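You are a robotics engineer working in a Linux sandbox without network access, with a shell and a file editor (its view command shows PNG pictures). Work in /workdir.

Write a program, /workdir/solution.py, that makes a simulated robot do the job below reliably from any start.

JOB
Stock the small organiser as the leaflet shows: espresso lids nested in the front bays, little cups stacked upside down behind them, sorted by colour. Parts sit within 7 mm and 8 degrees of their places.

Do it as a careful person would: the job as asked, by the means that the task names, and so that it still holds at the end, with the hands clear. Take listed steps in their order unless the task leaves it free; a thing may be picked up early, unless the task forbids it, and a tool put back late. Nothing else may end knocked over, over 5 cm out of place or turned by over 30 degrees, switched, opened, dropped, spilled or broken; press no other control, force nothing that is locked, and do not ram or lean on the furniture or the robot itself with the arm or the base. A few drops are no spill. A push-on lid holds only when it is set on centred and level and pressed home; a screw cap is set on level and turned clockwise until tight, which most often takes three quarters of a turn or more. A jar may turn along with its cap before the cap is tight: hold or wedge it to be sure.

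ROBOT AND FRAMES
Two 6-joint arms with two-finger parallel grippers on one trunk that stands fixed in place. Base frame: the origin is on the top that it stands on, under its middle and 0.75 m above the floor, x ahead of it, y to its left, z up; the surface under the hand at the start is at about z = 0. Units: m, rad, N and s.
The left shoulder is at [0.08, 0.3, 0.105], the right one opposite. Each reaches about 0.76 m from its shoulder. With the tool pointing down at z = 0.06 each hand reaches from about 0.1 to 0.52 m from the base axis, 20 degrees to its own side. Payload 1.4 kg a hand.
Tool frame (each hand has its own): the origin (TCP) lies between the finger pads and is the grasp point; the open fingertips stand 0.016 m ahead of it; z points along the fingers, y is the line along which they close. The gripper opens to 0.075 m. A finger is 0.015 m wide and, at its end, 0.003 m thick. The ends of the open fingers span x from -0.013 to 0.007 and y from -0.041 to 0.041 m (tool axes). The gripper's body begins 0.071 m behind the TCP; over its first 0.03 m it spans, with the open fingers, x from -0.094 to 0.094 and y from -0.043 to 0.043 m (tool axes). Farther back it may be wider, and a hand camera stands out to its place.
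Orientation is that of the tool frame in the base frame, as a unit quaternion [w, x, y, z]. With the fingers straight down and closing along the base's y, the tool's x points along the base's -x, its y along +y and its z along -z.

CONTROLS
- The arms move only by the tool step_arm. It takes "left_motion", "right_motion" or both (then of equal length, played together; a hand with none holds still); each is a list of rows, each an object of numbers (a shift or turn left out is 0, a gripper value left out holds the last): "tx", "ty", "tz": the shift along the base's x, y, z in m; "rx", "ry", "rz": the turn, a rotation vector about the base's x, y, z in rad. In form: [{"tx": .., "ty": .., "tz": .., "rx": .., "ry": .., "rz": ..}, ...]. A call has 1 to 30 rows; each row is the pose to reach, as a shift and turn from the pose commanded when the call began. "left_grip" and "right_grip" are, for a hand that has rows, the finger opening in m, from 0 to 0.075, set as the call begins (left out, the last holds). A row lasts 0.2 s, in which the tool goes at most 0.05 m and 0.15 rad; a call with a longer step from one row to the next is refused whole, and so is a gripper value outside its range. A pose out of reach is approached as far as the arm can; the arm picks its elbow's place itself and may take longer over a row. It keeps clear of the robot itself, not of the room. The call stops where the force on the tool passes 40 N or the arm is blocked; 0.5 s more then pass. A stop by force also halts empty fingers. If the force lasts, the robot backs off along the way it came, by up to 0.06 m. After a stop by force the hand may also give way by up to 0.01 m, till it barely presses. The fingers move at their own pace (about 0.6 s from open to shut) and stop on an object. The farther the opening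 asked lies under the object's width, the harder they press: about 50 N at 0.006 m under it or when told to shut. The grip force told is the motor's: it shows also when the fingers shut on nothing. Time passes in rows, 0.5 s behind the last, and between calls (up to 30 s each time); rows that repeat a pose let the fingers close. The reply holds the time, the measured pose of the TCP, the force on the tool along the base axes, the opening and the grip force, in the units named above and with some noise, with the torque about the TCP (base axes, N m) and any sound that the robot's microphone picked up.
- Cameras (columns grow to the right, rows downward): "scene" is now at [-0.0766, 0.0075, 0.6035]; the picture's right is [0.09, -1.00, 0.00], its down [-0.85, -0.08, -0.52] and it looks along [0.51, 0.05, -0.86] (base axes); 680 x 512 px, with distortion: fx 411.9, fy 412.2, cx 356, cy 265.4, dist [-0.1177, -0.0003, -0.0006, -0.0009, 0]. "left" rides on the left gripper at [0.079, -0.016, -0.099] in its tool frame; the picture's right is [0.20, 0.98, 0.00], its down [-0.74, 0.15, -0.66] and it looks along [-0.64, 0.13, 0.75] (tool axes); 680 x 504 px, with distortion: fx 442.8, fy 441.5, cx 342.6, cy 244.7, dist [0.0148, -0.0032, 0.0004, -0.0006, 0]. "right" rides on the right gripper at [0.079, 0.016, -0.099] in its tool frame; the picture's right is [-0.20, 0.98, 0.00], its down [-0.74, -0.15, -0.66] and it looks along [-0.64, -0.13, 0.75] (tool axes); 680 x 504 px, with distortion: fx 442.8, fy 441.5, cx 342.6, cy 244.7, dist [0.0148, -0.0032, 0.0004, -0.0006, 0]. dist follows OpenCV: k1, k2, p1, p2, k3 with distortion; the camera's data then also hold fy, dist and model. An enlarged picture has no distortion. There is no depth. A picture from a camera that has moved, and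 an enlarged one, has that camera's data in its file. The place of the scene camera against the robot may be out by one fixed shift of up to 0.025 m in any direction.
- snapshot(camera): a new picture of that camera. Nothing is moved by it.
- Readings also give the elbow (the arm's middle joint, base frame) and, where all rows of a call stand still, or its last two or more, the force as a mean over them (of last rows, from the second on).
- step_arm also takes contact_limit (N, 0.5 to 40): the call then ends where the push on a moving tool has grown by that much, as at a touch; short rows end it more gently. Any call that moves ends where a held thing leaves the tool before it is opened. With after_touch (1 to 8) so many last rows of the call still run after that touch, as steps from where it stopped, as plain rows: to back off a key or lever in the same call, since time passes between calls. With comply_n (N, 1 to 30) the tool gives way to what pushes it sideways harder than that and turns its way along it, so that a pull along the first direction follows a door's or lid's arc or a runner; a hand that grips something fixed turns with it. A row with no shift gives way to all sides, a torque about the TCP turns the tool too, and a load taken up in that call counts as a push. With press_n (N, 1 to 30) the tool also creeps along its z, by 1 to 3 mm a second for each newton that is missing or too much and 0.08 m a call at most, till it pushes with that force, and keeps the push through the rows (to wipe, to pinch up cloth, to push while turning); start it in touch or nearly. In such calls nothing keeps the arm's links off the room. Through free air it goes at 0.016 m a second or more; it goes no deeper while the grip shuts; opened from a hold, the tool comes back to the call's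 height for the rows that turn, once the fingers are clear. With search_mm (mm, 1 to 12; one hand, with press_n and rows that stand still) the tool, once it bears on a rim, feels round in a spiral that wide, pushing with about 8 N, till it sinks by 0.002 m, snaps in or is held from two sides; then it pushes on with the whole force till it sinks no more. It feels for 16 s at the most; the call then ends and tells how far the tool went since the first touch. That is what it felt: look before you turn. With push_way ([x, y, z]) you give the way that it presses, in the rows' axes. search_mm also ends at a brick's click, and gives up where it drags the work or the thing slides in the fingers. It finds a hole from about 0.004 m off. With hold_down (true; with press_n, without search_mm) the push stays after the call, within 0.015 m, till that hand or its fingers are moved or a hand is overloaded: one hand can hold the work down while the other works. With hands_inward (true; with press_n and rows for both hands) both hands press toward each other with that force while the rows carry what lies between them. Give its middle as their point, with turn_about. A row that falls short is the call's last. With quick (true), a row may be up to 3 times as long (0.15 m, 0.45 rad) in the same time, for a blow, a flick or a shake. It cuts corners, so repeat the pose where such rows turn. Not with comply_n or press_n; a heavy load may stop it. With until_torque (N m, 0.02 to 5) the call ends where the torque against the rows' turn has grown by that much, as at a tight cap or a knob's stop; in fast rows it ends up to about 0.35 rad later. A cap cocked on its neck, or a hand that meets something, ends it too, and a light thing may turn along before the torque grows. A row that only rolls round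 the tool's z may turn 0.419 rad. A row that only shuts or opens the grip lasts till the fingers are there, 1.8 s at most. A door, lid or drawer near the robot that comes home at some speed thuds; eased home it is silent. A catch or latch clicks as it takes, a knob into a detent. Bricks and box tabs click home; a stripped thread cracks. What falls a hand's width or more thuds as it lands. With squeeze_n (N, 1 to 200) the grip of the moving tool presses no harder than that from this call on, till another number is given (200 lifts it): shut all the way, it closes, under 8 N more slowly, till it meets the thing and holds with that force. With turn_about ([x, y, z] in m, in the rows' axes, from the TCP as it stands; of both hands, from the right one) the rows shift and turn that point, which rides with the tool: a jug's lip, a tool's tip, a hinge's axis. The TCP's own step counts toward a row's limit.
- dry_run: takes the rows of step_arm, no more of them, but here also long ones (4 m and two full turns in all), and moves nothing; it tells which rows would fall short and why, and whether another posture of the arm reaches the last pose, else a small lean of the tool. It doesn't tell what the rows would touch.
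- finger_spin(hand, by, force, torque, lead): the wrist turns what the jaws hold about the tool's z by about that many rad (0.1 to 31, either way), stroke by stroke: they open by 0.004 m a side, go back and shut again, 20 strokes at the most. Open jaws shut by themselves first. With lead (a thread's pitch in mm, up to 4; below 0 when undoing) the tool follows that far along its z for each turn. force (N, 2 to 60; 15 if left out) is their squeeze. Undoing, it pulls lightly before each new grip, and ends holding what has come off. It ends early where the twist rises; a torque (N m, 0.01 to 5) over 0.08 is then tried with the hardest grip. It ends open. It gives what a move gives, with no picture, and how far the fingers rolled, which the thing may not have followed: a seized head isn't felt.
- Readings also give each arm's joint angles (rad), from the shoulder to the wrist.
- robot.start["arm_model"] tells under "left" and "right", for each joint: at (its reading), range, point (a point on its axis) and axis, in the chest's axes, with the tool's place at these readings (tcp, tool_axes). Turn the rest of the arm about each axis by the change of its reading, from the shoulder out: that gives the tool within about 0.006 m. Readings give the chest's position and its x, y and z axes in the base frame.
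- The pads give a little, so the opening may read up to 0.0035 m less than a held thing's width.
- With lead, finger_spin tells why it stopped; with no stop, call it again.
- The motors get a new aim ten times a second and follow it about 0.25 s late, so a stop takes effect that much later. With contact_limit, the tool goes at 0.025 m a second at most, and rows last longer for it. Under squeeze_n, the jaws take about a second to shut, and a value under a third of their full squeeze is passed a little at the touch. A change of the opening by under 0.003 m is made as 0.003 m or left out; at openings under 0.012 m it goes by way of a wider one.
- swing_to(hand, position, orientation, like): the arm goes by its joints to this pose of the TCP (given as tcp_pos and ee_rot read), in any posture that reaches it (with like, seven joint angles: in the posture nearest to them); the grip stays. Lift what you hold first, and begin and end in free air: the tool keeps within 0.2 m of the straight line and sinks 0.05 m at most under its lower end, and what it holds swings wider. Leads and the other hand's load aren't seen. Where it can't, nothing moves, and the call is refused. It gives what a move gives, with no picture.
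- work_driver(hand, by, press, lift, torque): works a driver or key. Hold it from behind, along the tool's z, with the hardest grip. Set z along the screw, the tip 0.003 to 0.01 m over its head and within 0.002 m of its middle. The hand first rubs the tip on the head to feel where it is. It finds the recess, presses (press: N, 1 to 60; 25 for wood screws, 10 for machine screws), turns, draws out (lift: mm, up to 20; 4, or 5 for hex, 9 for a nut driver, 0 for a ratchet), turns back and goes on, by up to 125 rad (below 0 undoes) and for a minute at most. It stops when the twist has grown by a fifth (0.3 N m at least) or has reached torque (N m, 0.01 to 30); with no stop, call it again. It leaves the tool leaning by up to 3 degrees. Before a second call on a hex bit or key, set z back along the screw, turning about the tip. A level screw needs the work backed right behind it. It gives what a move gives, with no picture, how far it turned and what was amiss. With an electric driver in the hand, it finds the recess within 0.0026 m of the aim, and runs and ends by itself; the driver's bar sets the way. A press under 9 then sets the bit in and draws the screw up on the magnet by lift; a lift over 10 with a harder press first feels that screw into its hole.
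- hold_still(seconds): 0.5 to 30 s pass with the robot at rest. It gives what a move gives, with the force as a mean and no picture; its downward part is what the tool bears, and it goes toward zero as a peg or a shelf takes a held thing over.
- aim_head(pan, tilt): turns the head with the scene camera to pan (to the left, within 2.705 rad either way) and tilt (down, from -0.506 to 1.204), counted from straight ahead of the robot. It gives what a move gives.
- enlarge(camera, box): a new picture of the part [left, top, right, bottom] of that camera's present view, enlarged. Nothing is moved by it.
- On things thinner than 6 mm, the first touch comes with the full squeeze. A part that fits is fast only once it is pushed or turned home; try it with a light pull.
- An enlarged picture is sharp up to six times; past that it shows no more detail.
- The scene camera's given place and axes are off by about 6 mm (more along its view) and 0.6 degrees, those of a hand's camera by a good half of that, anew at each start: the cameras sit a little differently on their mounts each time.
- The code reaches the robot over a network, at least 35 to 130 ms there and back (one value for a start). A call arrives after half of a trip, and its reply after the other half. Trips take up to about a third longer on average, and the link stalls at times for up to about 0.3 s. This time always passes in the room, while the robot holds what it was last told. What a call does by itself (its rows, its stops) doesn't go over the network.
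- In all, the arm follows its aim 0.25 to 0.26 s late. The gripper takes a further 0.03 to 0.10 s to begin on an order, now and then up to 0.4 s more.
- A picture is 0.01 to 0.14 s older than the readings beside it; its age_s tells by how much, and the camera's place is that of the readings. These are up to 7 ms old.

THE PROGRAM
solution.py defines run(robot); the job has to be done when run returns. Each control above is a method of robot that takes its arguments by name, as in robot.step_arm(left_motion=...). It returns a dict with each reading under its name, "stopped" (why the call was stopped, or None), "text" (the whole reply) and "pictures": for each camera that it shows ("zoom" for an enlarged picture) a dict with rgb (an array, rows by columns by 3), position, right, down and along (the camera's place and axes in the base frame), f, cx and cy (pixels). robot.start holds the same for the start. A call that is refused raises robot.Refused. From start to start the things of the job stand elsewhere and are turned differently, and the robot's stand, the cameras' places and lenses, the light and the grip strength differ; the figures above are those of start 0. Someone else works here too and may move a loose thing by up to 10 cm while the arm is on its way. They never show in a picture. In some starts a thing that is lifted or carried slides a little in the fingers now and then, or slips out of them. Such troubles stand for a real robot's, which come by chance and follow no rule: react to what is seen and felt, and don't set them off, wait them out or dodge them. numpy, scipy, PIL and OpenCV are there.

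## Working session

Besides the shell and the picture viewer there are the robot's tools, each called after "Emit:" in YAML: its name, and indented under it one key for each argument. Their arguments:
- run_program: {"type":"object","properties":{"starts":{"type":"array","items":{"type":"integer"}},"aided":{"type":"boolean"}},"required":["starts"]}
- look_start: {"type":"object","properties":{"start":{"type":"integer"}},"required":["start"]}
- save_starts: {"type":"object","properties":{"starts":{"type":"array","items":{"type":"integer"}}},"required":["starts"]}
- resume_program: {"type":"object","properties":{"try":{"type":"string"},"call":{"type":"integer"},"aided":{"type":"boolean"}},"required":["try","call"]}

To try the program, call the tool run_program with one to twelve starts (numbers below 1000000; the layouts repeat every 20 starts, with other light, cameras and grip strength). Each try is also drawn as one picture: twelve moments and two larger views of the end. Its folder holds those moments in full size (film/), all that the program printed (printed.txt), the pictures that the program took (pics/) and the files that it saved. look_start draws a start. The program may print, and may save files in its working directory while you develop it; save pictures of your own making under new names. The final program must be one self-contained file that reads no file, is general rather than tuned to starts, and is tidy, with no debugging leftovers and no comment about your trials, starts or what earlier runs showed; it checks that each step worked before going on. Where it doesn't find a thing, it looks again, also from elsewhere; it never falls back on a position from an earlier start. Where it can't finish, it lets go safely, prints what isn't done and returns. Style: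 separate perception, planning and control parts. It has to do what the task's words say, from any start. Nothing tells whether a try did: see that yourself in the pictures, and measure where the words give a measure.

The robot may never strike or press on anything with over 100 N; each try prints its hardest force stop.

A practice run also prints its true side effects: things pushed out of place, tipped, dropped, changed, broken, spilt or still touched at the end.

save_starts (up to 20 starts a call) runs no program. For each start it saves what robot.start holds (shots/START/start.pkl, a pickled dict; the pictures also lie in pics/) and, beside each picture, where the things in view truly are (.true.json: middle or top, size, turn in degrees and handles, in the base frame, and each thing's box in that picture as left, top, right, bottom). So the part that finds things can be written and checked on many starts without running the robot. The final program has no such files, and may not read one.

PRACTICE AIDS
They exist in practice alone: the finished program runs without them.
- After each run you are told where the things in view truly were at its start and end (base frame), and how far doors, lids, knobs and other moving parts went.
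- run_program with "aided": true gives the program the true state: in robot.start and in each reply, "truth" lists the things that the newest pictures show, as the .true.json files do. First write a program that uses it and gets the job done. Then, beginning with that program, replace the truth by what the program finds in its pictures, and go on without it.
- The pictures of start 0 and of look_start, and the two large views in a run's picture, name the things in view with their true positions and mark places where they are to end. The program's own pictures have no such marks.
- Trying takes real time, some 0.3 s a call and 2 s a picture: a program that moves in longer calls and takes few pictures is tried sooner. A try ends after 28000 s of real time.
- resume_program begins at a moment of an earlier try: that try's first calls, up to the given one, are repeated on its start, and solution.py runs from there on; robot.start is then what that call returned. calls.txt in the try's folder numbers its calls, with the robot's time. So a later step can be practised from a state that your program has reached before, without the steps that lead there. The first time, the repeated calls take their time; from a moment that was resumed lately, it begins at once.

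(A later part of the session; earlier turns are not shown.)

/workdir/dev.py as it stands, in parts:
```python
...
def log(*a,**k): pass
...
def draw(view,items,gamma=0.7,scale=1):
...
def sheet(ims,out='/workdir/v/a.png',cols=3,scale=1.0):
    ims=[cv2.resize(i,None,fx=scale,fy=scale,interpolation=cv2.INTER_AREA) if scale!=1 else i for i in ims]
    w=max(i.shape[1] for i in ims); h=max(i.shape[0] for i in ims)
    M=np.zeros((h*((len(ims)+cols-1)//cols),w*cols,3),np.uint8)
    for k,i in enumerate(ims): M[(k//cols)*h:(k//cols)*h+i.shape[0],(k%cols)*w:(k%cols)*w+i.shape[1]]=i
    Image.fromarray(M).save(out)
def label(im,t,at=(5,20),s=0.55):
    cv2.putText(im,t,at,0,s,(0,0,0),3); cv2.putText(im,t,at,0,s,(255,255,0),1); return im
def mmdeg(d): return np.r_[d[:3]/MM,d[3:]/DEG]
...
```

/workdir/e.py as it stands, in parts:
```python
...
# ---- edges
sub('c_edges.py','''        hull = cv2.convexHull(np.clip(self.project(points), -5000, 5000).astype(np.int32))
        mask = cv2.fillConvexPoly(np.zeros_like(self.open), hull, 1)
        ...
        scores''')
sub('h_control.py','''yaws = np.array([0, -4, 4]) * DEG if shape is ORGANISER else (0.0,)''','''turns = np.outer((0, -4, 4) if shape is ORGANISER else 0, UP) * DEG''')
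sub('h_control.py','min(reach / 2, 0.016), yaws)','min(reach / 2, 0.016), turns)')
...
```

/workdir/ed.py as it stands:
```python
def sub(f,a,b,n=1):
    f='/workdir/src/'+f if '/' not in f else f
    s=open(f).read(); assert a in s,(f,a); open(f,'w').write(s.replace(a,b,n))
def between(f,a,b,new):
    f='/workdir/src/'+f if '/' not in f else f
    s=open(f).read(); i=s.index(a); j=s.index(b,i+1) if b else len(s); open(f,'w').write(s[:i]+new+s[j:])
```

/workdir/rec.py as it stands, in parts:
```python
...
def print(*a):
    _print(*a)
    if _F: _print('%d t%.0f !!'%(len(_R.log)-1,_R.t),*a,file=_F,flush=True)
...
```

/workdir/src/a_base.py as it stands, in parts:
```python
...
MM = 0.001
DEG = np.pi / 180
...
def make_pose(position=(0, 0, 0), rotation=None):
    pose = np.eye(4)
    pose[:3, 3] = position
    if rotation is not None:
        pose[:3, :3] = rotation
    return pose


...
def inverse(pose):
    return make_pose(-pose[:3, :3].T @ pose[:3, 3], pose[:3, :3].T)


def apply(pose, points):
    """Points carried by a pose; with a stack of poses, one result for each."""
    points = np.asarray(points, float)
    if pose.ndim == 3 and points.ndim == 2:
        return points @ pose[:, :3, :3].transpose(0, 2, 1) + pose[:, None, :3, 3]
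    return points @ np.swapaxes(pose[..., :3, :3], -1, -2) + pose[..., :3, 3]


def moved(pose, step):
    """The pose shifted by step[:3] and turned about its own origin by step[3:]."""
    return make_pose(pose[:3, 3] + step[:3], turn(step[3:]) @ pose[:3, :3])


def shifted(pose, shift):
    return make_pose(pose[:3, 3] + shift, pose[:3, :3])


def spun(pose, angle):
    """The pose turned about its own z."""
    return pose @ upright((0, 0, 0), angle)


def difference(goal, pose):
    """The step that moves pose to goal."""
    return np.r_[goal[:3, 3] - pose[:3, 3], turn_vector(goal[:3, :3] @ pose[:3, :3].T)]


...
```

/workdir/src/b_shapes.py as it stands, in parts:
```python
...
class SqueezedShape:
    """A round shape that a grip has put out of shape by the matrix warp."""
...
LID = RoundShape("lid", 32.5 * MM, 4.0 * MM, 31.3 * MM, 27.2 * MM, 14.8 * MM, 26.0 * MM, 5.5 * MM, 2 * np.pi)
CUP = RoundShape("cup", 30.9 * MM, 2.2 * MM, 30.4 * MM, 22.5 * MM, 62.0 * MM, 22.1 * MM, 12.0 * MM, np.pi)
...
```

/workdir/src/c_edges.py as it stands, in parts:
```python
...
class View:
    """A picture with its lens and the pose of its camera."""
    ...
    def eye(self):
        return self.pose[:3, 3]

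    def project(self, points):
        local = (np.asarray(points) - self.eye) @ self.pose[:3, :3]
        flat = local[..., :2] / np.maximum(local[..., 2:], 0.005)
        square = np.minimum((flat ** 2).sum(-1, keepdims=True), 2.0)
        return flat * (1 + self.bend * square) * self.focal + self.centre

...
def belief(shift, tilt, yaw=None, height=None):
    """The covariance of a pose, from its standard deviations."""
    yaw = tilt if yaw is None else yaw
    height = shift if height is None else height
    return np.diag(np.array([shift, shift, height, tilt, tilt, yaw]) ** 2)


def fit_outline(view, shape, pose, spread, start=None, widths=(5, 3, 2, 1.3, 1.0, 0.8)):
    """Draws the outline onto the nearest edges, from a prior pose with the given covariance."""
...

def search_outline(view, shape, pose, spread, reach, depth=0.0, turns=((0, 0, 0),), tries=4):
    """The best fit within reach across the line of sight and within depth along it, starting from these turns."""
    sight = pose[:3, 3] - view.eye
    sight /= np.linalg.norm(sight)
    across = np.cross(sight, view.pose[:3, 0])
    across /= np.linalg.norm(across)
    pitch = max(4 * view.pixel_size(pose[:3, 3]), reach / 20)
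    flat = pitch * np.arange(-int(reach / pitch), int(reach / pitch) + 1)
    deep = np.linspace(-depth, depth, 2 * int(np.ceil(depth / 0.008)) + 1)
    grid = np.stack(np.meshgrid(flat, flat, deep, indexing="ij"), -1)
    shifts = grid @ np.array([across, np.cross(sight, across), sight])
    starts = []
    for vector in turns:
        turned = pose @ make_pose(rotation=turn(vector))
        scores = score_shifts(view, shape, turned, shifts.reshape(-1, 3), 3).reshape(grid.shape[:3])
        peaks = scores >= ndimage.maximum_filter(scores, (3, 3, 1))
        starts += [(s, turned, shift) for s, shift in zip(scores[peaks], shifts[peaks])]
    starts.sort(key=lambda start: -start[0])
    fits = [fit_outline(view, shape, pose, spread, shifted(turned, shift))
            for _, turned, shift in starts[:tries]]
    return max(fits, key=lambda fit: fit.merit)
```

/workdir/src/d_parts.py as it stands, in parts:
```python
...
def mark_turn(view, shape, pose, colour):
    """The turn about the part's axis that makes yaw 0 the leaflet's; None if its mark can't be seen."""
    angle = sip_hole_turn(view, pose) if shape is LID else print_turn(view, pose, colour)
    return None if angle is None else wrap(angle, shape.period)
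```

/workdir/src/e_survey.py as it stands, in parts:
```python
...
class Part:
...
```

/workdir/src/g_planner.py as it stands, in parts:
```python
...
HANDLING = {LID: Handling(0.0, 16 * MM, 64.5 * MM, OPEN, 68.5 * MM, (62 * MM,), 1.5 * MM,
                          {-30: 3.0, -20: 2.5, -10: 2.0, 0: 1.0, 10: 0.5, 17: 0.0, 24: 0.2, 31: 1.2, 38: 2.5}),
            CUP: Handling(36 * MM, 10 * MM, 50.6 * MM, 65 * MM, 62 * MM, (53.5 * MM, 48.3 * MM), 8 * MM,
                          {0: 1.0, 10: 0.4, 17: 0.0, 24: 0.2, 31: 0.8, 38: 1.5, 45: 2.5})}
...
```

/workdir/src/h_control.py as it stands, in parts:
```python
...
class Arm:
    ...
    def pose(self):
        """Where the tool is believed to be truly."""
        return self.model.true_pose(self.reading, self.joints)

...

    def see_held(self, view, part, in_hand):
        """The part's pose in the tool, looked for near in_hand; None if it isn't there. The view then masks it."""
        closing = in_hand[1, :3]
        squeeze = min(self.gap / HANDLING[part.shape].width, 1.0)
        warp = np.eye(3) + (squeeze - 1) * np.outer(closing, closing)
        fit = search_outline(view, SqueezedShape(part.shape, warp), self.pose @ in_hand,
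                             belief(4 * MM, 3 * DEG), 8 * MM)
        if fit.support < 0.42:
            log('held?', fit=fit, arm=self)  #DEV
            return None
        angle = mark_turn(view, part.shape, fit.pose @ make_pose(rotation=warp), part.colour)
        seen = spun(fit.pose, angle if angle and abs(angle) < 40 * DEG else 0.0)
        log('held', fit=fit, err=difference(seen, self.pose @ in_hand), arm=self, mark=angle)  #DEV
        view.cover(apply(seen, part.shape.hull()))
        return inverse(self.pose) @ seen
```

```bash
cd /workdir; export OMP_NUM_THREADS=1; cat /tmp/bash_jobs.1000/f0f7512ce5fe/stdout; cat > t33.py <<'EOF'
from dev import *
np.set_printoptions(precision=1)
import time
SH={'lid':LID,'cup':CUP}; rng=np.random.default_rng(0)
R={}
for d in sorted(glob.glob('runs/018_*'))[int(sys.argv[1])::2]:
    rec=pickle.load(open(d+'/log.pkl','rb')); A=[a for a in pickle.load(open(d+'/aux.pkl','rb')) if a[0]=='held']
    for _,k,h,vp,op,tool,gap,sh,col,ih,res in A:
        v=View(rec[k][2]['pictures'][h],vp); v.open=op; shape=SH[sh]
        inbay=rec[k-1][0]=='step_arm' and len(rec)>k+1 and rec[k+1][0]=='step_arm' and (tool@ih)[2,3]<(0.03 if shape is LID else 0.055) and 0.2<(tool@ih)[0,3] and abs((tool@ih)[1,3]-0.025)<0.08
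        warp=np.eye(3)+(min(gap/HANDLING[shape].width,1)-1)*np.outer(ih[1,:3],ih[1,:3]); S=SqueezedShape(shape,warp)
        if inbay:
            a=mark_turn(v,shape,tool@ih@make_pose(rotation=warp),col); R.setdefault((sh,col,'baymark'),[]).append(np.nan if a is None else a/DEG); continue
        if res is None: continue
        f0=fit_outline(v,S,tool@res,belief(4*MM,3*DEG),widths=(1.0,0.8)); R.setdefault((sh,col,'support'),[]).append(f0.support*100)
        if f0.support<0.62: print(d,k,sh,col,round(f0.support,2))
        if k%2: continue
        p=moved(tool@res,np.r_[rng.normal(size=3)*4*MM,rng.normal(size=3)*3*DEG])
        for name,kw in (('plain',{}),('depth',dict(depth=8*MM,tries=6))):
            f=search_outline(v,S,p,belief(4*MM,3*DEG),8*MM,**kw)
            R.setdefault((sh,col,name),[]).append(np.linalg.norm(f.pose[:3,3]-f0.pose[:3,3])/MM)
for k,v in sorted(R.items()):
    a=np.array(v); print(k,len(a),'nan',np.isnan(a).sum(),np.sort(a[~np.isnan(a)])[[0,1,2,3]],np.nanmedian(a).round(1),np.sort(a[~np.isnan(a)])[-5:])
EOF
(python t33.py 0 > /tmp/r1.txt 2>&1 & python t33.py 1 > /tmp/r2.txt 2>&1; wait); cat /tmp/r1.txt /tmp/r2.txt
```

```text
/tmp/r1.txt:018_start63 162 796
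/tmp/r1.txt:018_start67 157 771
/tmp/r2.txt:018_start65 131 638
/tmp/r2.txt:018_start68 150 720
runs/018_start63 244 cup brown 0.61
runs/018_start63 508 lid black 0.56
runs/018_start63 560 lid black 0.47
runs/018_start67 106 cup white 0.46
runs/018_start67 220 cup brown 0.59
runs/018_start67 320 lid black 0.6
runs/018_start67 529 lid black 0.59
('cup', 'brown', 'baymark') 6 nan 0 [0. 0. 0. 0.] 0.0 [0. 0. 0. 0. 1.]
('cup', 'brown', 'depth') 14 nan 0 [0. 0. 0. 0.] 0.0 [0.2 0.3 0.9 1.6 1.8]
('cup', 'brown', 'plain') 14 nan 0 [0. 0. 0. 0.] 0.2 [0.5 0.9 1.1 1.6 8.7]
('cup', 'brown', 'support') 18 nan 0 [59.1 61.4 62.6 64.8] 71.8 [78.9 80.5 83.2 84.  84.7]
('cup', 'white', 'baymark') 11 nan 1 [-2.  0.  0.  0.] 0.0 [0. 0. 0. 0. 0.]
('cup', 'white', 'depth') 14 nan 0 [0. 0. 0. 0.] 0.1 [0.3 0.7 0.8 1.9 6.6]
('cup', 'white', 'plain') 14 nan 0 [0. 0. 0. 0.] 0.2 [0.5 0.7 0.8 4.7 6.6]
('cup', 'white', 'support') 23 nan 0 [46.  67.4 68.9 70.4] 76.1 [83.6 85.  85.2 86.8 87.5]
('lid', 'black', 'baymark') 17 nan 2 [0. 0. 0. 0.] 0.0 [0. 0. 0. 1. 1.]
('lid', 'black', 'depth') 29 nan 0 [0. 0. 0. 0.] 0.1 [ 1.1  1.8  3.8  8.4 11.7]
('lid', 'black', 'plain') 29 nan 0 [0. 0. 0. 0.] 0.1 [5.  5.3 5.4 6.4 8.3]
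('lid', 'black', 'support') 57 nan 0 [47.3 56.  58.8 60. ] 73.2 [84.3 84.7 89.  89.7 92.5]
('lid', 'white', 'baymark') 6 nan 0 [0. 0. 0. 0.] 0.0 [0. 0. 0. 0. 0.]
('lid', 'white', 'depth') 11 nan 0 [0. 0. 0. 0.] 0.0 [0.  0.1 0.1 0.1 0.1]
('lid', 'white', 'plain') 11 nan 0 [0. 0. 0. 0.] 0.0 [0.1 0.1 0.1 0.9 4.9]
('lid', 'white', 'support') 33 nan 0 [65.2 68.  68.5 71.3] 81.9 [88.3 88.8 89.4 89.9 90.9]
runs/018_start65 324 lid black 0.56
runs/018_start68 94 cup white 0.6
runs/018_start68 369 lid black 0.6
runs/018_start68 371 lid black 0.59
runs/018_start68 498 lid black 0.6
('cup', 'brown', 'baymark') 6 nan 0 [-1.  0.  0.  0.] 0.0 [0. 0. 0. 0. 1.]
('cup', 'brown', 'depth') 7 nan 0 [0.  0.  0.  0.1] 0.1 [0.  0.1 0.1 0.7 2.8]
('cup', 'brown', 'plain') 7 nan 0 [0.  0.  0.  0.1] 0.1 [0.  0.1 0.1 0.6 0.7]
('cup', 'brown', 'support') 18 nan 0 [67.4 71.1 71.9 72.1] 76.0 [79.8 80.6 81.8 82.5 84.6]
('cup', 'white', 'baymark') 6 nan 0 [0. 0. 0. 0.] 0.0 [0. 0. 0. 0. 0.]
('cup', 'white', 'depth') 13 nan 0 [0. 0. 0. 0.] 0.2 [0.5 0.6 0.7 1.2 2. ]
('cup', 'white', 'plain') 13 nan 0 [0. 0. 0. 0.] 0.1 [0.5 0.6 0.7 1.2 2. ]
('cup', 'white', 'support') 21 nan 0 [60.2 65.9 69.2 71.5] 76.8 [85.4 85.7 87.  88.3 88.6]
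('lid', 'black', 'baymark') 12 nan 3 [-1.  0.  0.  0.] 0.0 [0. 0. 0. 0. 1.]
('lid', 'black', 'depth') 22 nan 0 [0. 0. 0. 0.] 0.1 [0.9 1.  2.2 6.2 8.6]
('lid', 'black', 'plain') 22 nan 0 [0. 0. 0. 0.] 0.1 [3.1 6.2 6.2 7.8 8.6]
('lid', 'black', 'support') 56 nan 0 [56.5 58.8 60.1 60.4] 75.1 [81.7 81.9 84.2 88.5 89.5]
('lid', 'white', 'baymark') 6 nan 0 [-1.  0.  0.  0.] 0.0 [0. 0. 0. 0. 0.]
('lid', 'white', 'depth') 8 nan 0 [0.  0.  0.1 0.1] 0.1 [0.1 0.1 0.1 0.1 0.4]
('lid', 'white', 'plain') 8 nan 0 [0.  0.  0.1 0.1] 0.1 [0.1 0.1 0.1 0.5 2.5]
('lid', 'white', 'support') 26 nan 0 [67.4 67.6 67.8 68.3] 80.5 [89.4 89.9 90.2 90.2 94.2]
```

```bash
cd /workdir; export OMP_NUM_THREADS=1; cat > t34.py <<'EOF'
from dev import *
np.set_printoptions(precision=1)
SH={'lid':LID,'cup':CUP}; rng=np.random.default_rng(1)
R={}
V=dict(plain=(4,3,dict()),depth=(4,3,dict(depth=8*MM,tries=6)),d9=(4,3,dict(depth=8*MM,tries=9)),wide=(7,4,dict(depth=8*MM,tries=6)),wide9=(7,4,dict(depth=8*MM,tries=9)))
for d in sorted(glob.glob('runs/018_*'))[int(sys.argv[1])::2]:
    rec=pickle.load(open(d+'/log.pkl','rb')); A=[a for a in pickle.load(open(d+'/aux.pkl','rb')) if a[0]=='held']
    for _,k,h,vp,op,tool,gap,sh,col,ih,res in A:
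        shape=SH[sh]
        inbay=(tool@ih)[2,3]<(0.03 if shape is LID else 0.055) and 0.2<(tool@ih)[0,3] and abs((tool@ih)[1,3]-0.025)<0.08
        if inbay or res is None or col not in('black',) and k%3: continue
        v=View(rec[k][2]['pictures'][h],vp); v.open=op
        warp=np.eye(3)+(min(gap/HANDLING[shape].width,1)-1)*np.outer(ih[1,:3],ih[1,:3]); S=SqueezedShape(shape,warp)
        f0=fit_outline(v,S,tool@res,belief(4*MM,3*DEG),widths=(1.0,0.8))
        if f0.support<0.68 and d[-2:]=='63': continue
        for amp in (0,1):
            p=moved(tool@res,np.r_[tool[:3,:3]@(rng.normal(size=3)*(1.5,1,1.5) if amp==0 else rng.normal(size=3)*(4.5,1,4.5))*MM,rng.normal(size=3)*(1+2*amp)*DEG])
            for name,(s,t,kw) in V.items():
                f=search_outline(v,S,p,belief(s*MM,t*DEG),8*MM,**kw); e=np.linalg.norm(f.pose[:3,3]-f0.pose[:3,3])/MM
                R.setdefault((amp,name),[]).append(e)
                if e>3 and name in('wide9','depth'): print(d[-2:],k,col,amp,name,'start',mmdeg(difference(p,f0.pose)),'end',mmdeg(difference(f.pose,f0.pose)),'%.2f vs %.2f'%(f.support,f0.support))
for k,v in sorted(R.items()):
    a=np.array(v); print(k,len(a),'>2mm',(a>2).sum(),'>3',(a>3).sum(),'>5',(a>5).sum())
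EOF
(python t34.py 0 > /tmp/r1.txt 2>&1 & python t34.py 1 > /tmp/r2.txt 2>&1; wait); cat /tmp/r1.txt /tmp/r2.txt
```

```text
67 253 black 1 wide9 start [ 7.5 -2.3 -5.5 -3.9 -2.5 -0.5] end [ 7.3 -2.3 -4.1  1.3  0.2 -0.5] 0.62 vs 0.66
67 449 black 1 depth start [ 4.9  2.1 -0.6  2.9 -0.9  1.7] end [ 8.4  0.4 -4.5 -0.3  0.2  1.7] 0.64 vs 0.70
67 449 black 1 wide9 start [ 4.9  2.1 -0.6  2.9 -0.9  1.7] end [ 8.5  0.4 -4.6 -0.4  0.2  1.7] 0.64 vs 0.70
67 473 black 1 depth start [14.7 -1.2  6.9  0.8 -1.7 -2.7] end [ 7.7 -0.9 -3.4  0.4  2.9 -2.7] 0.58 vs 0.66
67 473 black 1 wide9 start [14.7 -1.2  6.9  0.8 -1.7 -2.7] end [ 9.9 -2.  -6.1 -2.2  0.2 -2.8] 0.52 vs 0.66
67 478 black 1 depth start [ 3.7 -1.6 -3.4  2.8  3.8 -0.4] end [ 6.6 -1.8 -3.3  0.6  1.1 -0.3] 0.66 vs 0.68
67 729 white 1 depth start [ -0.2   1.9 -18.2  -0.1  -1.2   1.7] end [ -6.8   0.  -17.6   4.8  -3.2   1.7] 0.20 vs 0.81
67 729 white 1 wide9 start [ -0.2   1.9 -18.2  -0.1  -1.2   1.7] end [ -6.8   0.1 -17.5   5.   -3.1   1.7] 0.19 vs 0.81
(0, 'd9') 73 >2mm 0 >3 0 >5 0
(0, 'depth') 73 >2mm 0 >3 0 >5 0
(0, 'plain') 73 >2mm 0 >3 0 >5 0
(0, 'wide') 73 >2mm 0 >3 0 >5 0
(0, 'wide9') 73 >2mm 0 >3 0 >5 0
(1, 'd9') 73 >2mm 4 >3 4 >5 4
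(1, 'depth') 73 >2mm 4 >3 4 >5 4
(1, 'plain') 73 >2mm 10 >3 9 >5 8
(1, 'wide') 73 >2mm 5 >3 5 >5 4
(1, 'wide9') 73 >2mm 4 >3 4 >5 4
65 299 black 0 depth start [ 0.8  0.   0.4  0.1 -0.   0.2] end [ 7.9  0.1 -2.9 -1.3 -1.3  0.2] 0.65 vs 0.65
65 299 black 0 wide9 start [ 0.8  0.   0.4  0.1 -0.   0.2] end [ 8.   0.1 -3.  -1.3 -1.4  0.2] 0.65 vs 0.65
65 299 black 1 depth start [ 5.9  2.2  4.9 -3.5  1.9  4. ] end [ 7.9  0.1 -2.9 -1.5 -1.2  4.1] 0.65 vs 0.65
65 299 black 1 wide9 start [ 5.9  2.2  4.9 -3.5  1.9  4. ] end [ 8.1  0.1 -3.  -1.4 -1.3  4.1] 0.65 vs 0.65
65 324 black 0 wide9 start [-1.3  0.1  1.2  2.9  1.  -1.1] end [ 3.9  0.8 -2.8  1.6  1.7 -1.1] 0.59 vs 0.56
65 382 black 0 depth start [-0.1 -1.5  0.  -0.4  1.  -1. ] end [ 7.5 -1.2 -2.8 -1.3 -1.1 -0.9] 0.65 vs 0.64
65 382 black 0 wide9 start [-0.1 -1.5  0.  -0.4  1.  -1. ] end [ 7.7 -1.2 -2.8 -1.4 -1.1 -0.9] 0.65 vs 0.64
65 382 black 1 depth start [-1.   0.3 11.4  9.  -2.  -2.2] end [-2.8  1.8  2.9  3.8  0.9 -2.1] 0.48 vs 0.64
65 483 black 0 wide9 start [ 0.4  1.3  2.2 -1.1  0.5  0.9] end [ 7.7 -2.5 -3.1 -0.8 -1.1  1.1] 0.68 vs 0.69
65 483 black 1 wide9 start [ 3.1  0.   0.5  4.6 -0.   2.9] end [ 7.5 -2.5 -2.9 -0.3 -1.   3. ] 0.68 vs 0.69
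68 369 black 0 depth start [ 0.3 -1.5  2.8 -1.6 -0.3 -1.4] end [ 3.1  0.8 -1.3 -1.7 -4.1 -2.1] 0.68 vs 0.60
68 369 black 0 wide9 start [ 0.3 -1.5  2.8 -1.6 -0.3 -1.4] end [ 4.   1.5 -2.5 -2.7 -7.5 -1.1] 0.59 vs 0.60
68 369 black 1 depth start [14.5 -2.4  6.9 -0.2 -1.5 -3.4] end [17.1  3.5  1.4  4.1 -1.4 -2.9] 0.26 vs 0.60
68 369 black 1 wide9 start [14.5 -2.4  6.9 -0.2 -1.5 -3.4] end [ 25.6   3.8 -10.2  -2.6   3.8  -3.1] 0.57 vs 0.60
68 522 black 1 depth start [  0.2   1.8 -18.2  -0.1  -1.2   1.8] end [ -1.7   3.2 -12.5  -0.6  -0.1   1.8] 0.13 vs 0.78
68 522 black 1 wide9 start [  0.2   1.8 -18.2  -0.1  -1.2   1.8] end [ -1.3   3.8 -12.1  -0.3  -0.5   1.8] 0.13 vs 0.78
(0, 'd9') 82 >2mm 5 >3 3 >5 2
(0, 'depth') 82 >2mm 5 >3 3 >5 2
(0, 'plain') 82 >2mm 3 >3 2 >5 0
(0, 'wide') 82 >2mm 6 >3 5 >5 3
(0, 'wide9') 82 >2mm 6 >3 5 >5 3
(1, 'd9') 82 >2mm 6 >3 4 >5 3
(1, 'depth') 82 >2mm 6 >3 4 >5 3
(1, 'plain') 82 >2mm 10 >3 9 >5 6
(1, 'wide') 82 >2mm 6 >3 4 >5 4
(1, 'wide9') 82 >2mm 6 >3 4 >5 4
```

```bash
cd /workdir; export OMP_NUM_THREADS=1; cat > t35.py <<'EOF'
from dev import *
ims=[]
for d,K in (('65',299),('65',382),('67',449),('63',293)):
    d='runs/018_start'+d; rec=pickle.load(open(d+'/log.pkl','rb'))
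    _,k,h,vp,op,tool,gap,sh,col,ih,res=[a for a in pickle.load(open(d+'/aux.pkl','rb')) if a[0]=='held' and a[1]==K][0]
    v=View(rec[k][2]['pictures'][h],vp); v.open=op
    p=tool@res
    if K==293: p=shifted(p,np.array([-8,0,3.5])*MM)
    for q in (p,shifted(p,np.array([8,0,-3.2])*MM)):
        f=fit_outline(v,LID,q,belief(4*MM,3*DEG),widths=(2,1.3,1.0,0.8)); a=mark_turn(v,LID,f.pose,col)
        c=v.project(apply(p,(0,0,0.008))).astype(int); im=draw(v,[(LID,f.pose)],0.55,2)[max(0,2*c[1]-190):2*c[1]+190,2*c[0]-250:2*c[0]+250]
        ims.append(label(np.ascontiguousarray(im),'%d %.2f %s'%(k,f.support,a)))
sheet([ims[i] for i in (0,2,4,6,1,3,5,7)],cols=4,scale=0.9)
EOF
python t35.py
```

```text
(no output)
```

View /workdir/v/a.png

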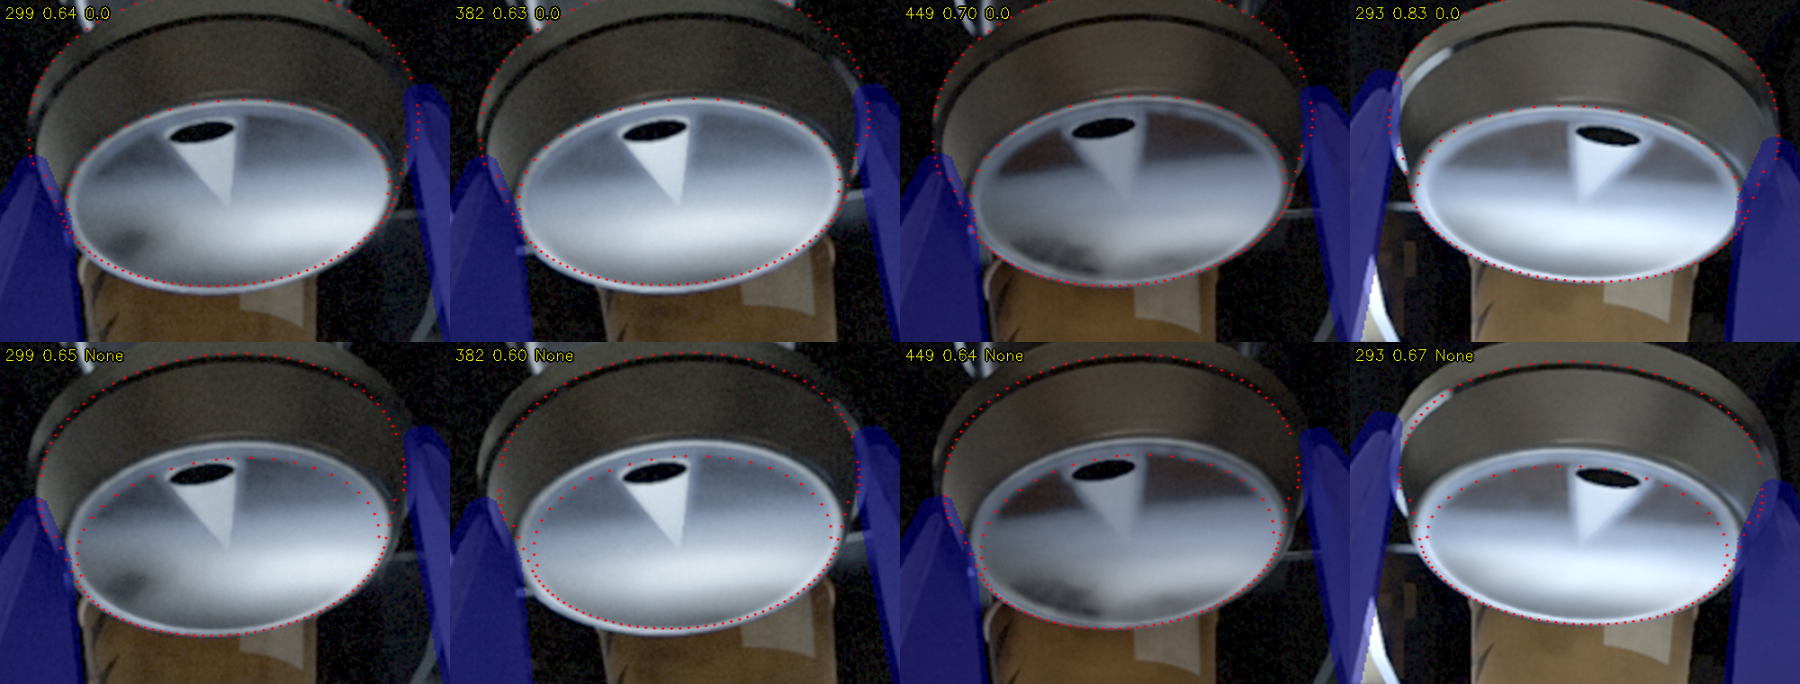

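```bash
cd /workdir; export OMP_NUM_THREADS=1; cat > /tmp/e3.py <<'EOF'
from ed import *
sub('c_edges.py','''def search_outline(view, shape, pose, spread, reach, depth=0.0, turns=((0, 0, 0),), tries=4):
    """The best fit within reach across''','''def likely_fits(view, shape, pose, spread, reach, depth=0.0, turns=((0, 0, 0),), tries=4):
    """Fits within reach across''')
between('c_edges.py','    fits = [fit_outline(view, shape, pose, spread, shifted(turned, shift))',None,'''    return [fit_outline(view, shape, pose, spread, shifted(turned, shift)) for _, turned, shift in starts[:tries]]


def search_outline(*arguments, **options):
    """The best of the likely fits."""
    return max(likely_fits(*arguments, **options), key=lambda fit: fit.merit)


''')
between('h_control.py','    def see_held(',None,'''    def see_held(self, view, part, in_hand):
        """The part's pose in the tool, looked for near in_hand; None if it can't be made out."""
        closing, expected, spread = in_hand[1, :3], self.pose @ in_hand, belief(4 * MM, 3 * DEG)
        squeeze = min(self.gap / HANDLING[part.shape].width, 1.0)
        warp = make_pose(rotation=np.eye(3) + (squeeze - 1) * np.outer(closing, closing))
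        shape = SqueezedShape(part.shape, warp[:3, :3])
        fits = [fit_outline(view, shape, expected, spread), *likely_fits(view, shape, expected, spread, 8 * MM, 8 * MM, tries=6)]
        marks = [mark_turn(view, part.shape, fit.pose @ warp, part.colour) for fit in fits]
        # An outline may also lie well on other edges of the part, but then its mark is not found.
        scores = [fit.support + 0.2 * (mark is not None) - np.linalg.norm(difference(fit.pose, expected)[:3]) / 0.1
                  for fit, mark in zip(fits, marks)]
        fit, mark = fits[np.argmax(scores)], marks[np.argmax(scores)]
        if max(scores) < 0.5:
            log('held?', fit=fit, arm=self, mark=mark)  #DEV
            return None
        seen = spun(fit.pose, mark if mark and abs(mark) < 40 * DEG else 0.0)
        log('held', fit=fit, err=difference(seen, expected), arm=self, mark=mark)  #DEV
        return inverse(self.pose) @ seen


''')
EOF
python /tmp/e3.py; cat > t34.py <<'EOF'
from dev import *
np.set_printoptions(precision=1)
SH={'lid':LID,'cup':CUP}; rng=np.random.default_rng(1)
R={}
class A: pass
for d in sorted(glob.glob('runs/018_*'))[int(sys.argv[1])::2]:
    rec=pickle.load(open(d+'/log.pkl','rb')); AA=[a for a in pickle.load(open(d+'/aux.pkl','rb')) if a[0]=='held']
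    for _,k,h,vp,op,tool,gap,sh,col,ih,res in AA:
        shape=SH[sh]
        inbay=(tool@ih)[2,3]<(0.03 if shape is LID else 0.055) and 0.2<(tool@ih)[0,3] and abs((tool@ih)[1,3]-0.025)<0.08
        if inbay: continue
        v=View(rec[k][2]['pictures'][h],vp); v.open=op; a=A(); a.pose=tool; a.gap=gap; part=Part(shape,col,None)
        r0=Arm.see_held(a,v,part,ih)
        if res is None or r0 is None: print(d[-2:],k,col,sh,'old',res is not None,'new',r0 is not None,'gap %.1f'%(gap/MM)); continue
        e=mmdeg(difference(tool@r0,tool@res))
        if np.linalg.norm(e[:3])>1.5: print(d[-2:],k,col,sh,'new-old',e,'new-prior',mmdeg(difference(tool@r0,tool@ih)))
        if col not in('black',) and k%3: continue
        for amp in (0,1):
            p=moved(r0,np.r_[(rng.normal(size=3)*(1.5,1,1.5) if amp==0 else rng.normal(size=3)*(4.5,1,4.5))*MM,rng.normal(size=3)*(1+2*amp)*DEG])
            r=Arm.see_held(a,v,part,p); e=99 if r is None else np.linalg.norm(r[:3,3]-r0[:3,3])/MM
            R.setdefault(amp,[]).append(e)
            if e>3: print('   ',d[-2:],k,col,amp,'start',mmdeg(difference(p,r0)),'end',r is not None and mmdeg(difference(r,r0)))
for k,v in sorted(R.items()):
    a=np.array(v); print(k,len(a),'>2mm',(a>2).sum(),'>3',(a>3).sum(),'>5',(a>5).sum())
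EOF
(python t34.py 0 > /tmp/r1.txt 2>&1 & python t34.py 1 > /tmp/r2.txt 2>&1; wait); cat /tmp/r1.txt /tmp/r2.txt
```

```text
63 92 white cup new-old [-1.9 -0.5  1.8  0.2  0.7 -0.7] new-prior [-1.1 -0.1  0.8 -0.6  0.1  0.8]
63 215 brown cup new-old [-1.9  0.4  0.5 -0.1  0.3  0.5] new-prior [ 0.6 -0.6  1.1 -0.9  1.2  0.7]
63 220 brown cup new-old [-1.2  1.7  0.5  0.3  0.2  1.8] new-prior [ 0.4 -0.4 -0.1  0.  -0.  -0.6]
63 293 black lid new-old [-8.6  0.7  4.1  0.4 -0.6 -0. ] new-prior [-7.2  0.3  3.6  1.   0.9 -0. ]
63 405 black lid old False new False gap 61.3
63 508 black lid new-old [-9.8 -3.5  5.9  0.3 -1.2  0. ] new-prior [-9.  -1.9  4.3 -0.6 -0.8  0. ]
    63 560 black 0 start [-0.8  1.3 -2.  -1.2  0.5  1. ] end False
63 646 white lid old False new False gap 69.9
63 742 white lid old False new False gap 62.4
67 106 white cup new-old [-0.3 -4.9 -2.8 -2.5  0.7 -2.9] new-prior [-1.3 -3.  -1.5 -0.6  1.1 -1.2]
    67 165 brown 1 start [-7.2  1.5 10.3 -2.3  0.2  4.2] end [-3.  -0.3  2.1 -0.9 -1.3 -3.2]
67 248 black lid new-old [-0.3 -0.8  1.5 -1.7 -2.3  0. ] new-prior [ 0.1 -1.1 -0.1  0.1 -0.6  0. ]
67 278 black lid old False new False gap 62.0
    67 421 black 1 start [-16.   -2.   -2.4   0.9  -1.7  -2.6] end False
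67 478 black lid new-old [ 6.5 -1.7 -3.2  0.6  1.2 -0.2] new-prior [ 6.9 -1.7 -3.6  0.9  0.9  0. ]
67 510 black lid old False new False gap 64.5
    67 557 black 1 start [ 7.  -0.4 16.9 -0.1 -1.2  1.7] end False
67 666 white lid old False new False gap 70.5
0 78 >2mm 1 >3 1 >5 1
1 78 >2mm 4 >3 3 >5 2
65 217 brown cup new-old [-0.7  1.4  0.5  0.5  0.2 -1.3] new-prior [-2.2 -1.8  0.8 -1.8  0.4  0.1]
65 222 brown cup new-old [-1.2 -2.1  1.4  0.9 -1.3 -1.6] new-prior [ 0.4  0.5 -0.   1.  -0.9 -0. ]
    65 222 brown 1 start [-0.6  0.7  5.5  1.1 -2.6 -4.5] end [-2.5 -0.   1.9 -0.3 -0.9 -1. ]
65 254 black lid old False new False gap 70.4
65 324 black lid new-old [-5.2  0.6  2.9  0.1  0.8 -0. ] new-prior [-2.5 -0.4  1.9  0.5 -0.   1. ]
68 277 black lid old False new False gap 70.3
    68 369 black 1 start [-16.   -2.   -2.4   0.9  -1.7  -2.6] end False
68 371 black lid new-old [-1.8  0.1  0.2 -0.9 -3.2  1.1] new-prior [-2.8  0.9  0.9 -1.9 -5.9  0.8]
68 479 black lid old False new True gap 63.8
    68 522 black 1 start [ 7.  -0.4 16.9 -0.1 -1.2  1.7] end False
0 82 >2mm 0 >3 0 >5 0
1 82 >2mm 4 >3 3 >5 2
```

```bash
cd /workdir; export OMP_NUM_THREADS=1; cat > t35.py <<'EOF'
from dev import *
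np.set_printoptions(precision=1)
ims=[]
for d,K in (('67',478),('65',324),('63',560),('68',371)):
    d='runs/018_start'+d; rec=pickle.load(open(d+'/log.pkl','rb'))
    _,k,h,vp,op,tool,gap,sh,col,ih,res=[a for a in pickle.load(open(d+'/aux.pkl','rb')) if a[0]=='held' and a[1]==K][0]
    v=View(rec[k][2]['pictures'][h],vp); v.open=op; e=tool@ih; sp=belief(4*MM,3*DEG)
    fits=[fit_outline(v,LID,e,sp),*likely_fits(v,LID,e,sp,8*MM,8*MM,tries=6)]; sc=[]
    for f in fits:
        a=mark_turn(v,LID,f.pose,col); print(k,mmdeg(difference(f.pose,e)),'%.2f'%f.support,a and a/DEG); sc.append(f.support + 0.2 * (a is not None) - np.linalg.norm(difference(f.pose, e)[:3]) / 0.1)
    for q in (e,fits[np.argmax(sc)].pose):
        c=v.project(apply(e,(0,0,0.008))).astype(int); im=draw(v,[(LID,q)],0.55,2)[max(0,2*c[1]-210):2*c[1]+190,2*c[0]-250:2*c[0]+250]
        ims.append(label(np.ascontiguousarray(im),'%d'%k))
sheet([ims[i] for i in (0,2,4,6,1,3,5,7)],cols=4,scale=0.9)
EOF
python t35.py;  grep "^4[6-8][0-9] " runs/018_start67/dev.txt | cut -c1-130 | sed -n 1,40p
```

```text
478 [ 0.9 -0.1 -0.7  0.2 -0.4  0. ] 0.68 None
478 [ 7.5 -1.8 -4.   1.   0.6  0. ] 0.66 144.0
478 [ 0.9 -0.1 -0.7  0.2 -0.4  0. ] 0.68 None
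478 [ 0.9 -0.1 -0.7  0.2 -0.4  0. ] 0.68 None
478 [-6.6  3.5 -2.8 -2.  -5.1  0. ] 0.21 None
478 [-7.  -1.8 -5.1 -4.5 -2.8  0. ] 0.25 None
478 [-6.4 -3.4 -4.8 -0.6 -0.  -0. ] 0.18 None
324 [ 3.   0.4 -2.5  0.8 -0.7  0. ] 0.48 4.000000000000005
324 [ 5.2 -1.  -2.1  0.1  0.4 -0. ] 0.64 None
324 [ 3.   0.4 -2.5  0.8 -0.7  0. ] 0.48 4.000000000000005
324 [-2.3 -0.4  1.8  0.5 -0.1 -0. ] 0.59 0.0
560 [ 0.6  0.2 -0.3  1.6 -0.9 -0. ] 0.47 2.0000000000000027
560 [ 0.6  0.2 -0.3  0.9 -0.8 -0. ] 0.47 0.9999999999999887
560 [ 0.6 -0.  -0.3  2.6 -1.3 -0. ] 0.47 None
560 [ 0.6  0.7  0.   0.4 -0.1 -0. ] 0.48 0.0
560 [ 8.  -1.2  9.  -5.4 -0.4  0.1] 0.18 None
560 [ 8.  -1.8  8.3 -5.9 -0.   0.1] 0.18 None
560 [ 8.2 -5.8  3.   3.2 -2.4 -0. ] 0.18 None
371 [ 1.6  0.4 -1.4 -1.4 -4.8 -0. ] 0.61 None
371 [ 1.6  0.4 -1.4 -1.4 -4.8 -0. ] 0.61 None
371 [ 0.   0.5 -1.4 -2.8 -8.7 -0. ] 0.78 -3.000000000000017
371 [ 0.1  0.5 -1.4 -3.  -8.7  0. ] 0.77 -3.000000000000017
371 [ 1.6  0.4 -1.4 -1.3 -4.8 -0. ] 0.61 None
371 [ 1.6 -5.7  5.4  0.6  2.1 -0. ] 0.19 None
371 [ 4.7 -6.   4.5  0.5  3.9  0. ] 0.21 None
460 t684 insp s0.75 v1.00 [-0.3 -0.7 -0.1  0.   0.   0.3]
460 t684 bay s0.77 v1.00 [-1.  -0.2 -0.2 -0.8  1.4 -0. ] mark 12 {'part': 'black lid at (0.307, -0.014)', 'anyhow': False}
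460 t684 bay s0.89 v1.00 [ 0.  -0.3 -0.1  0.   0.3 -0. ] mark 0 {'part': 'white cup at (0.384, 0.085)', 'anyhow': False}
460 t684 top {'bay': 'white cups', 'dev': np.float64(0.06)}
460 t684 bay s0.77 v1.00 [-2.1  0.2  0.1  0.1  1.8  0. ] mark -1 {'part': 'brown cup at (0.383, -0.018)', 'anyhow': False}
460 t684 top {'bay': 'brown cups', 'dev': np.float64(0.12)}
460 t684 judge {'dev': np.float64(1.5)}
460 t684 !! The black lid at (0.306, -0.014) does not sit well.
460 t684 survey org [345.3  35.5] -0.1 loose 5 all True 
460 t684 MOVE black lid at (0.306, -0.014) right lean 17 yaw 2 -> -10 BAY cost 7.8
463 t693 locate s0.77 v1.00 [ 1.  -0.7 -1.9 -0.4 -0.2 -0. ] {'again': False}
463 t693 mark mark 1
467 t697 locate s0.66 v1.00 [ 0.8 -0.7  0.5 -0.3  0.2 -0. ] {'again': True}
467 t697 mark mark 0
468 t698 down [ -0.1   0.1 -21.   -0.6   0.3   0.1] gap 68.0/0.0 Fz 0.5
469 t699 down [  1.3  -0.2 -11.9  -0.2   0.2  -0.3] gap 68.0/0.1 Fz 0.1
470 t700 down [ 0.2 -1.8  0.2 -0.2  0.2 -0.3] gap 68.0/0.1 Fz 0.8
471 t701 grip [-0.4 -0.9 -0.8 -0.2 -0.1 -0. ] gap 64.0/15.2 Fz 1.5
473 t703 held s0.66 v0.88 [-1.   0.8  0.5 -0.1 -0.1 -0.9] gap 64.0/14.4 Fz -1.6 mark -1
475 t705 held s0.69 v0.87 [-0.7  0.2  0.7  0.   0.3  0.3] gap 64.0/14.7 Fz 0.6 mark 0
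475 t705 locate s0.75 v0.30 [-1.3 -0.3  1.7  0.2 -0.4  0.4] {'again': False}
478 t708 held s0.68 v0.87 [ 0.4  0.  -0.4  0.3 -0.2  0.3] gap 64.0/15.2 Fz -0.2 mark None
478 t708 locate s0.70 v0.26 [ 0.7 -1.3 -1.   0.1 -0.  -0.2] {'again': True}
479 t709 down [  0.8   1.4 -21.    0.2  -0.2  -0. ] gap 64.0/15.0 Fz 0.2
480 t710 down [ 1.2 -0.4 -7.7  0.1 -0.  -0.1] gap 64.0/14.5 Fz 1.1
481 t711 down [-1.4 -1.1 -0.  -0.2  0.3 -0.1] gap 64.0/14.5 Fz 0.1
482 t711 held s0.45 v0.88 [ 3.5 -1.  -2.2  1.6 -1.6 -1. ] gap 64.0/14.5 Fz 0.1 mark -1
482 t711 SLID [ 3.5 -1.1 -2.2  1.6 -1.7 -1. ]
486 t715 held s0.69 v0.87 [-3.5  1.   2.2 -1.5  1.6  0.3] gap 64.0/14.6 Fz 0.9 mark 0
486 t715 locate s0.71 v0.26 [-1.5  1.9 -0.   0.2 -0.1  0.4] {'again': True}
487 t716 down [  0.9   0.2 -16.3   0.3  -0.5  -0.1] gap 64.0/14.6 Fz 0.9
488 t717 down [ 1.1 -0.8 -8.7 -0.2  0.  -0.2] gap 64.0/14.6 Fz 0.7
489 t718 down [ 1.6 -0.6 -1.  -0.4  0.2 -0.3] gap 64.0/14.3 Fz -1.0
```

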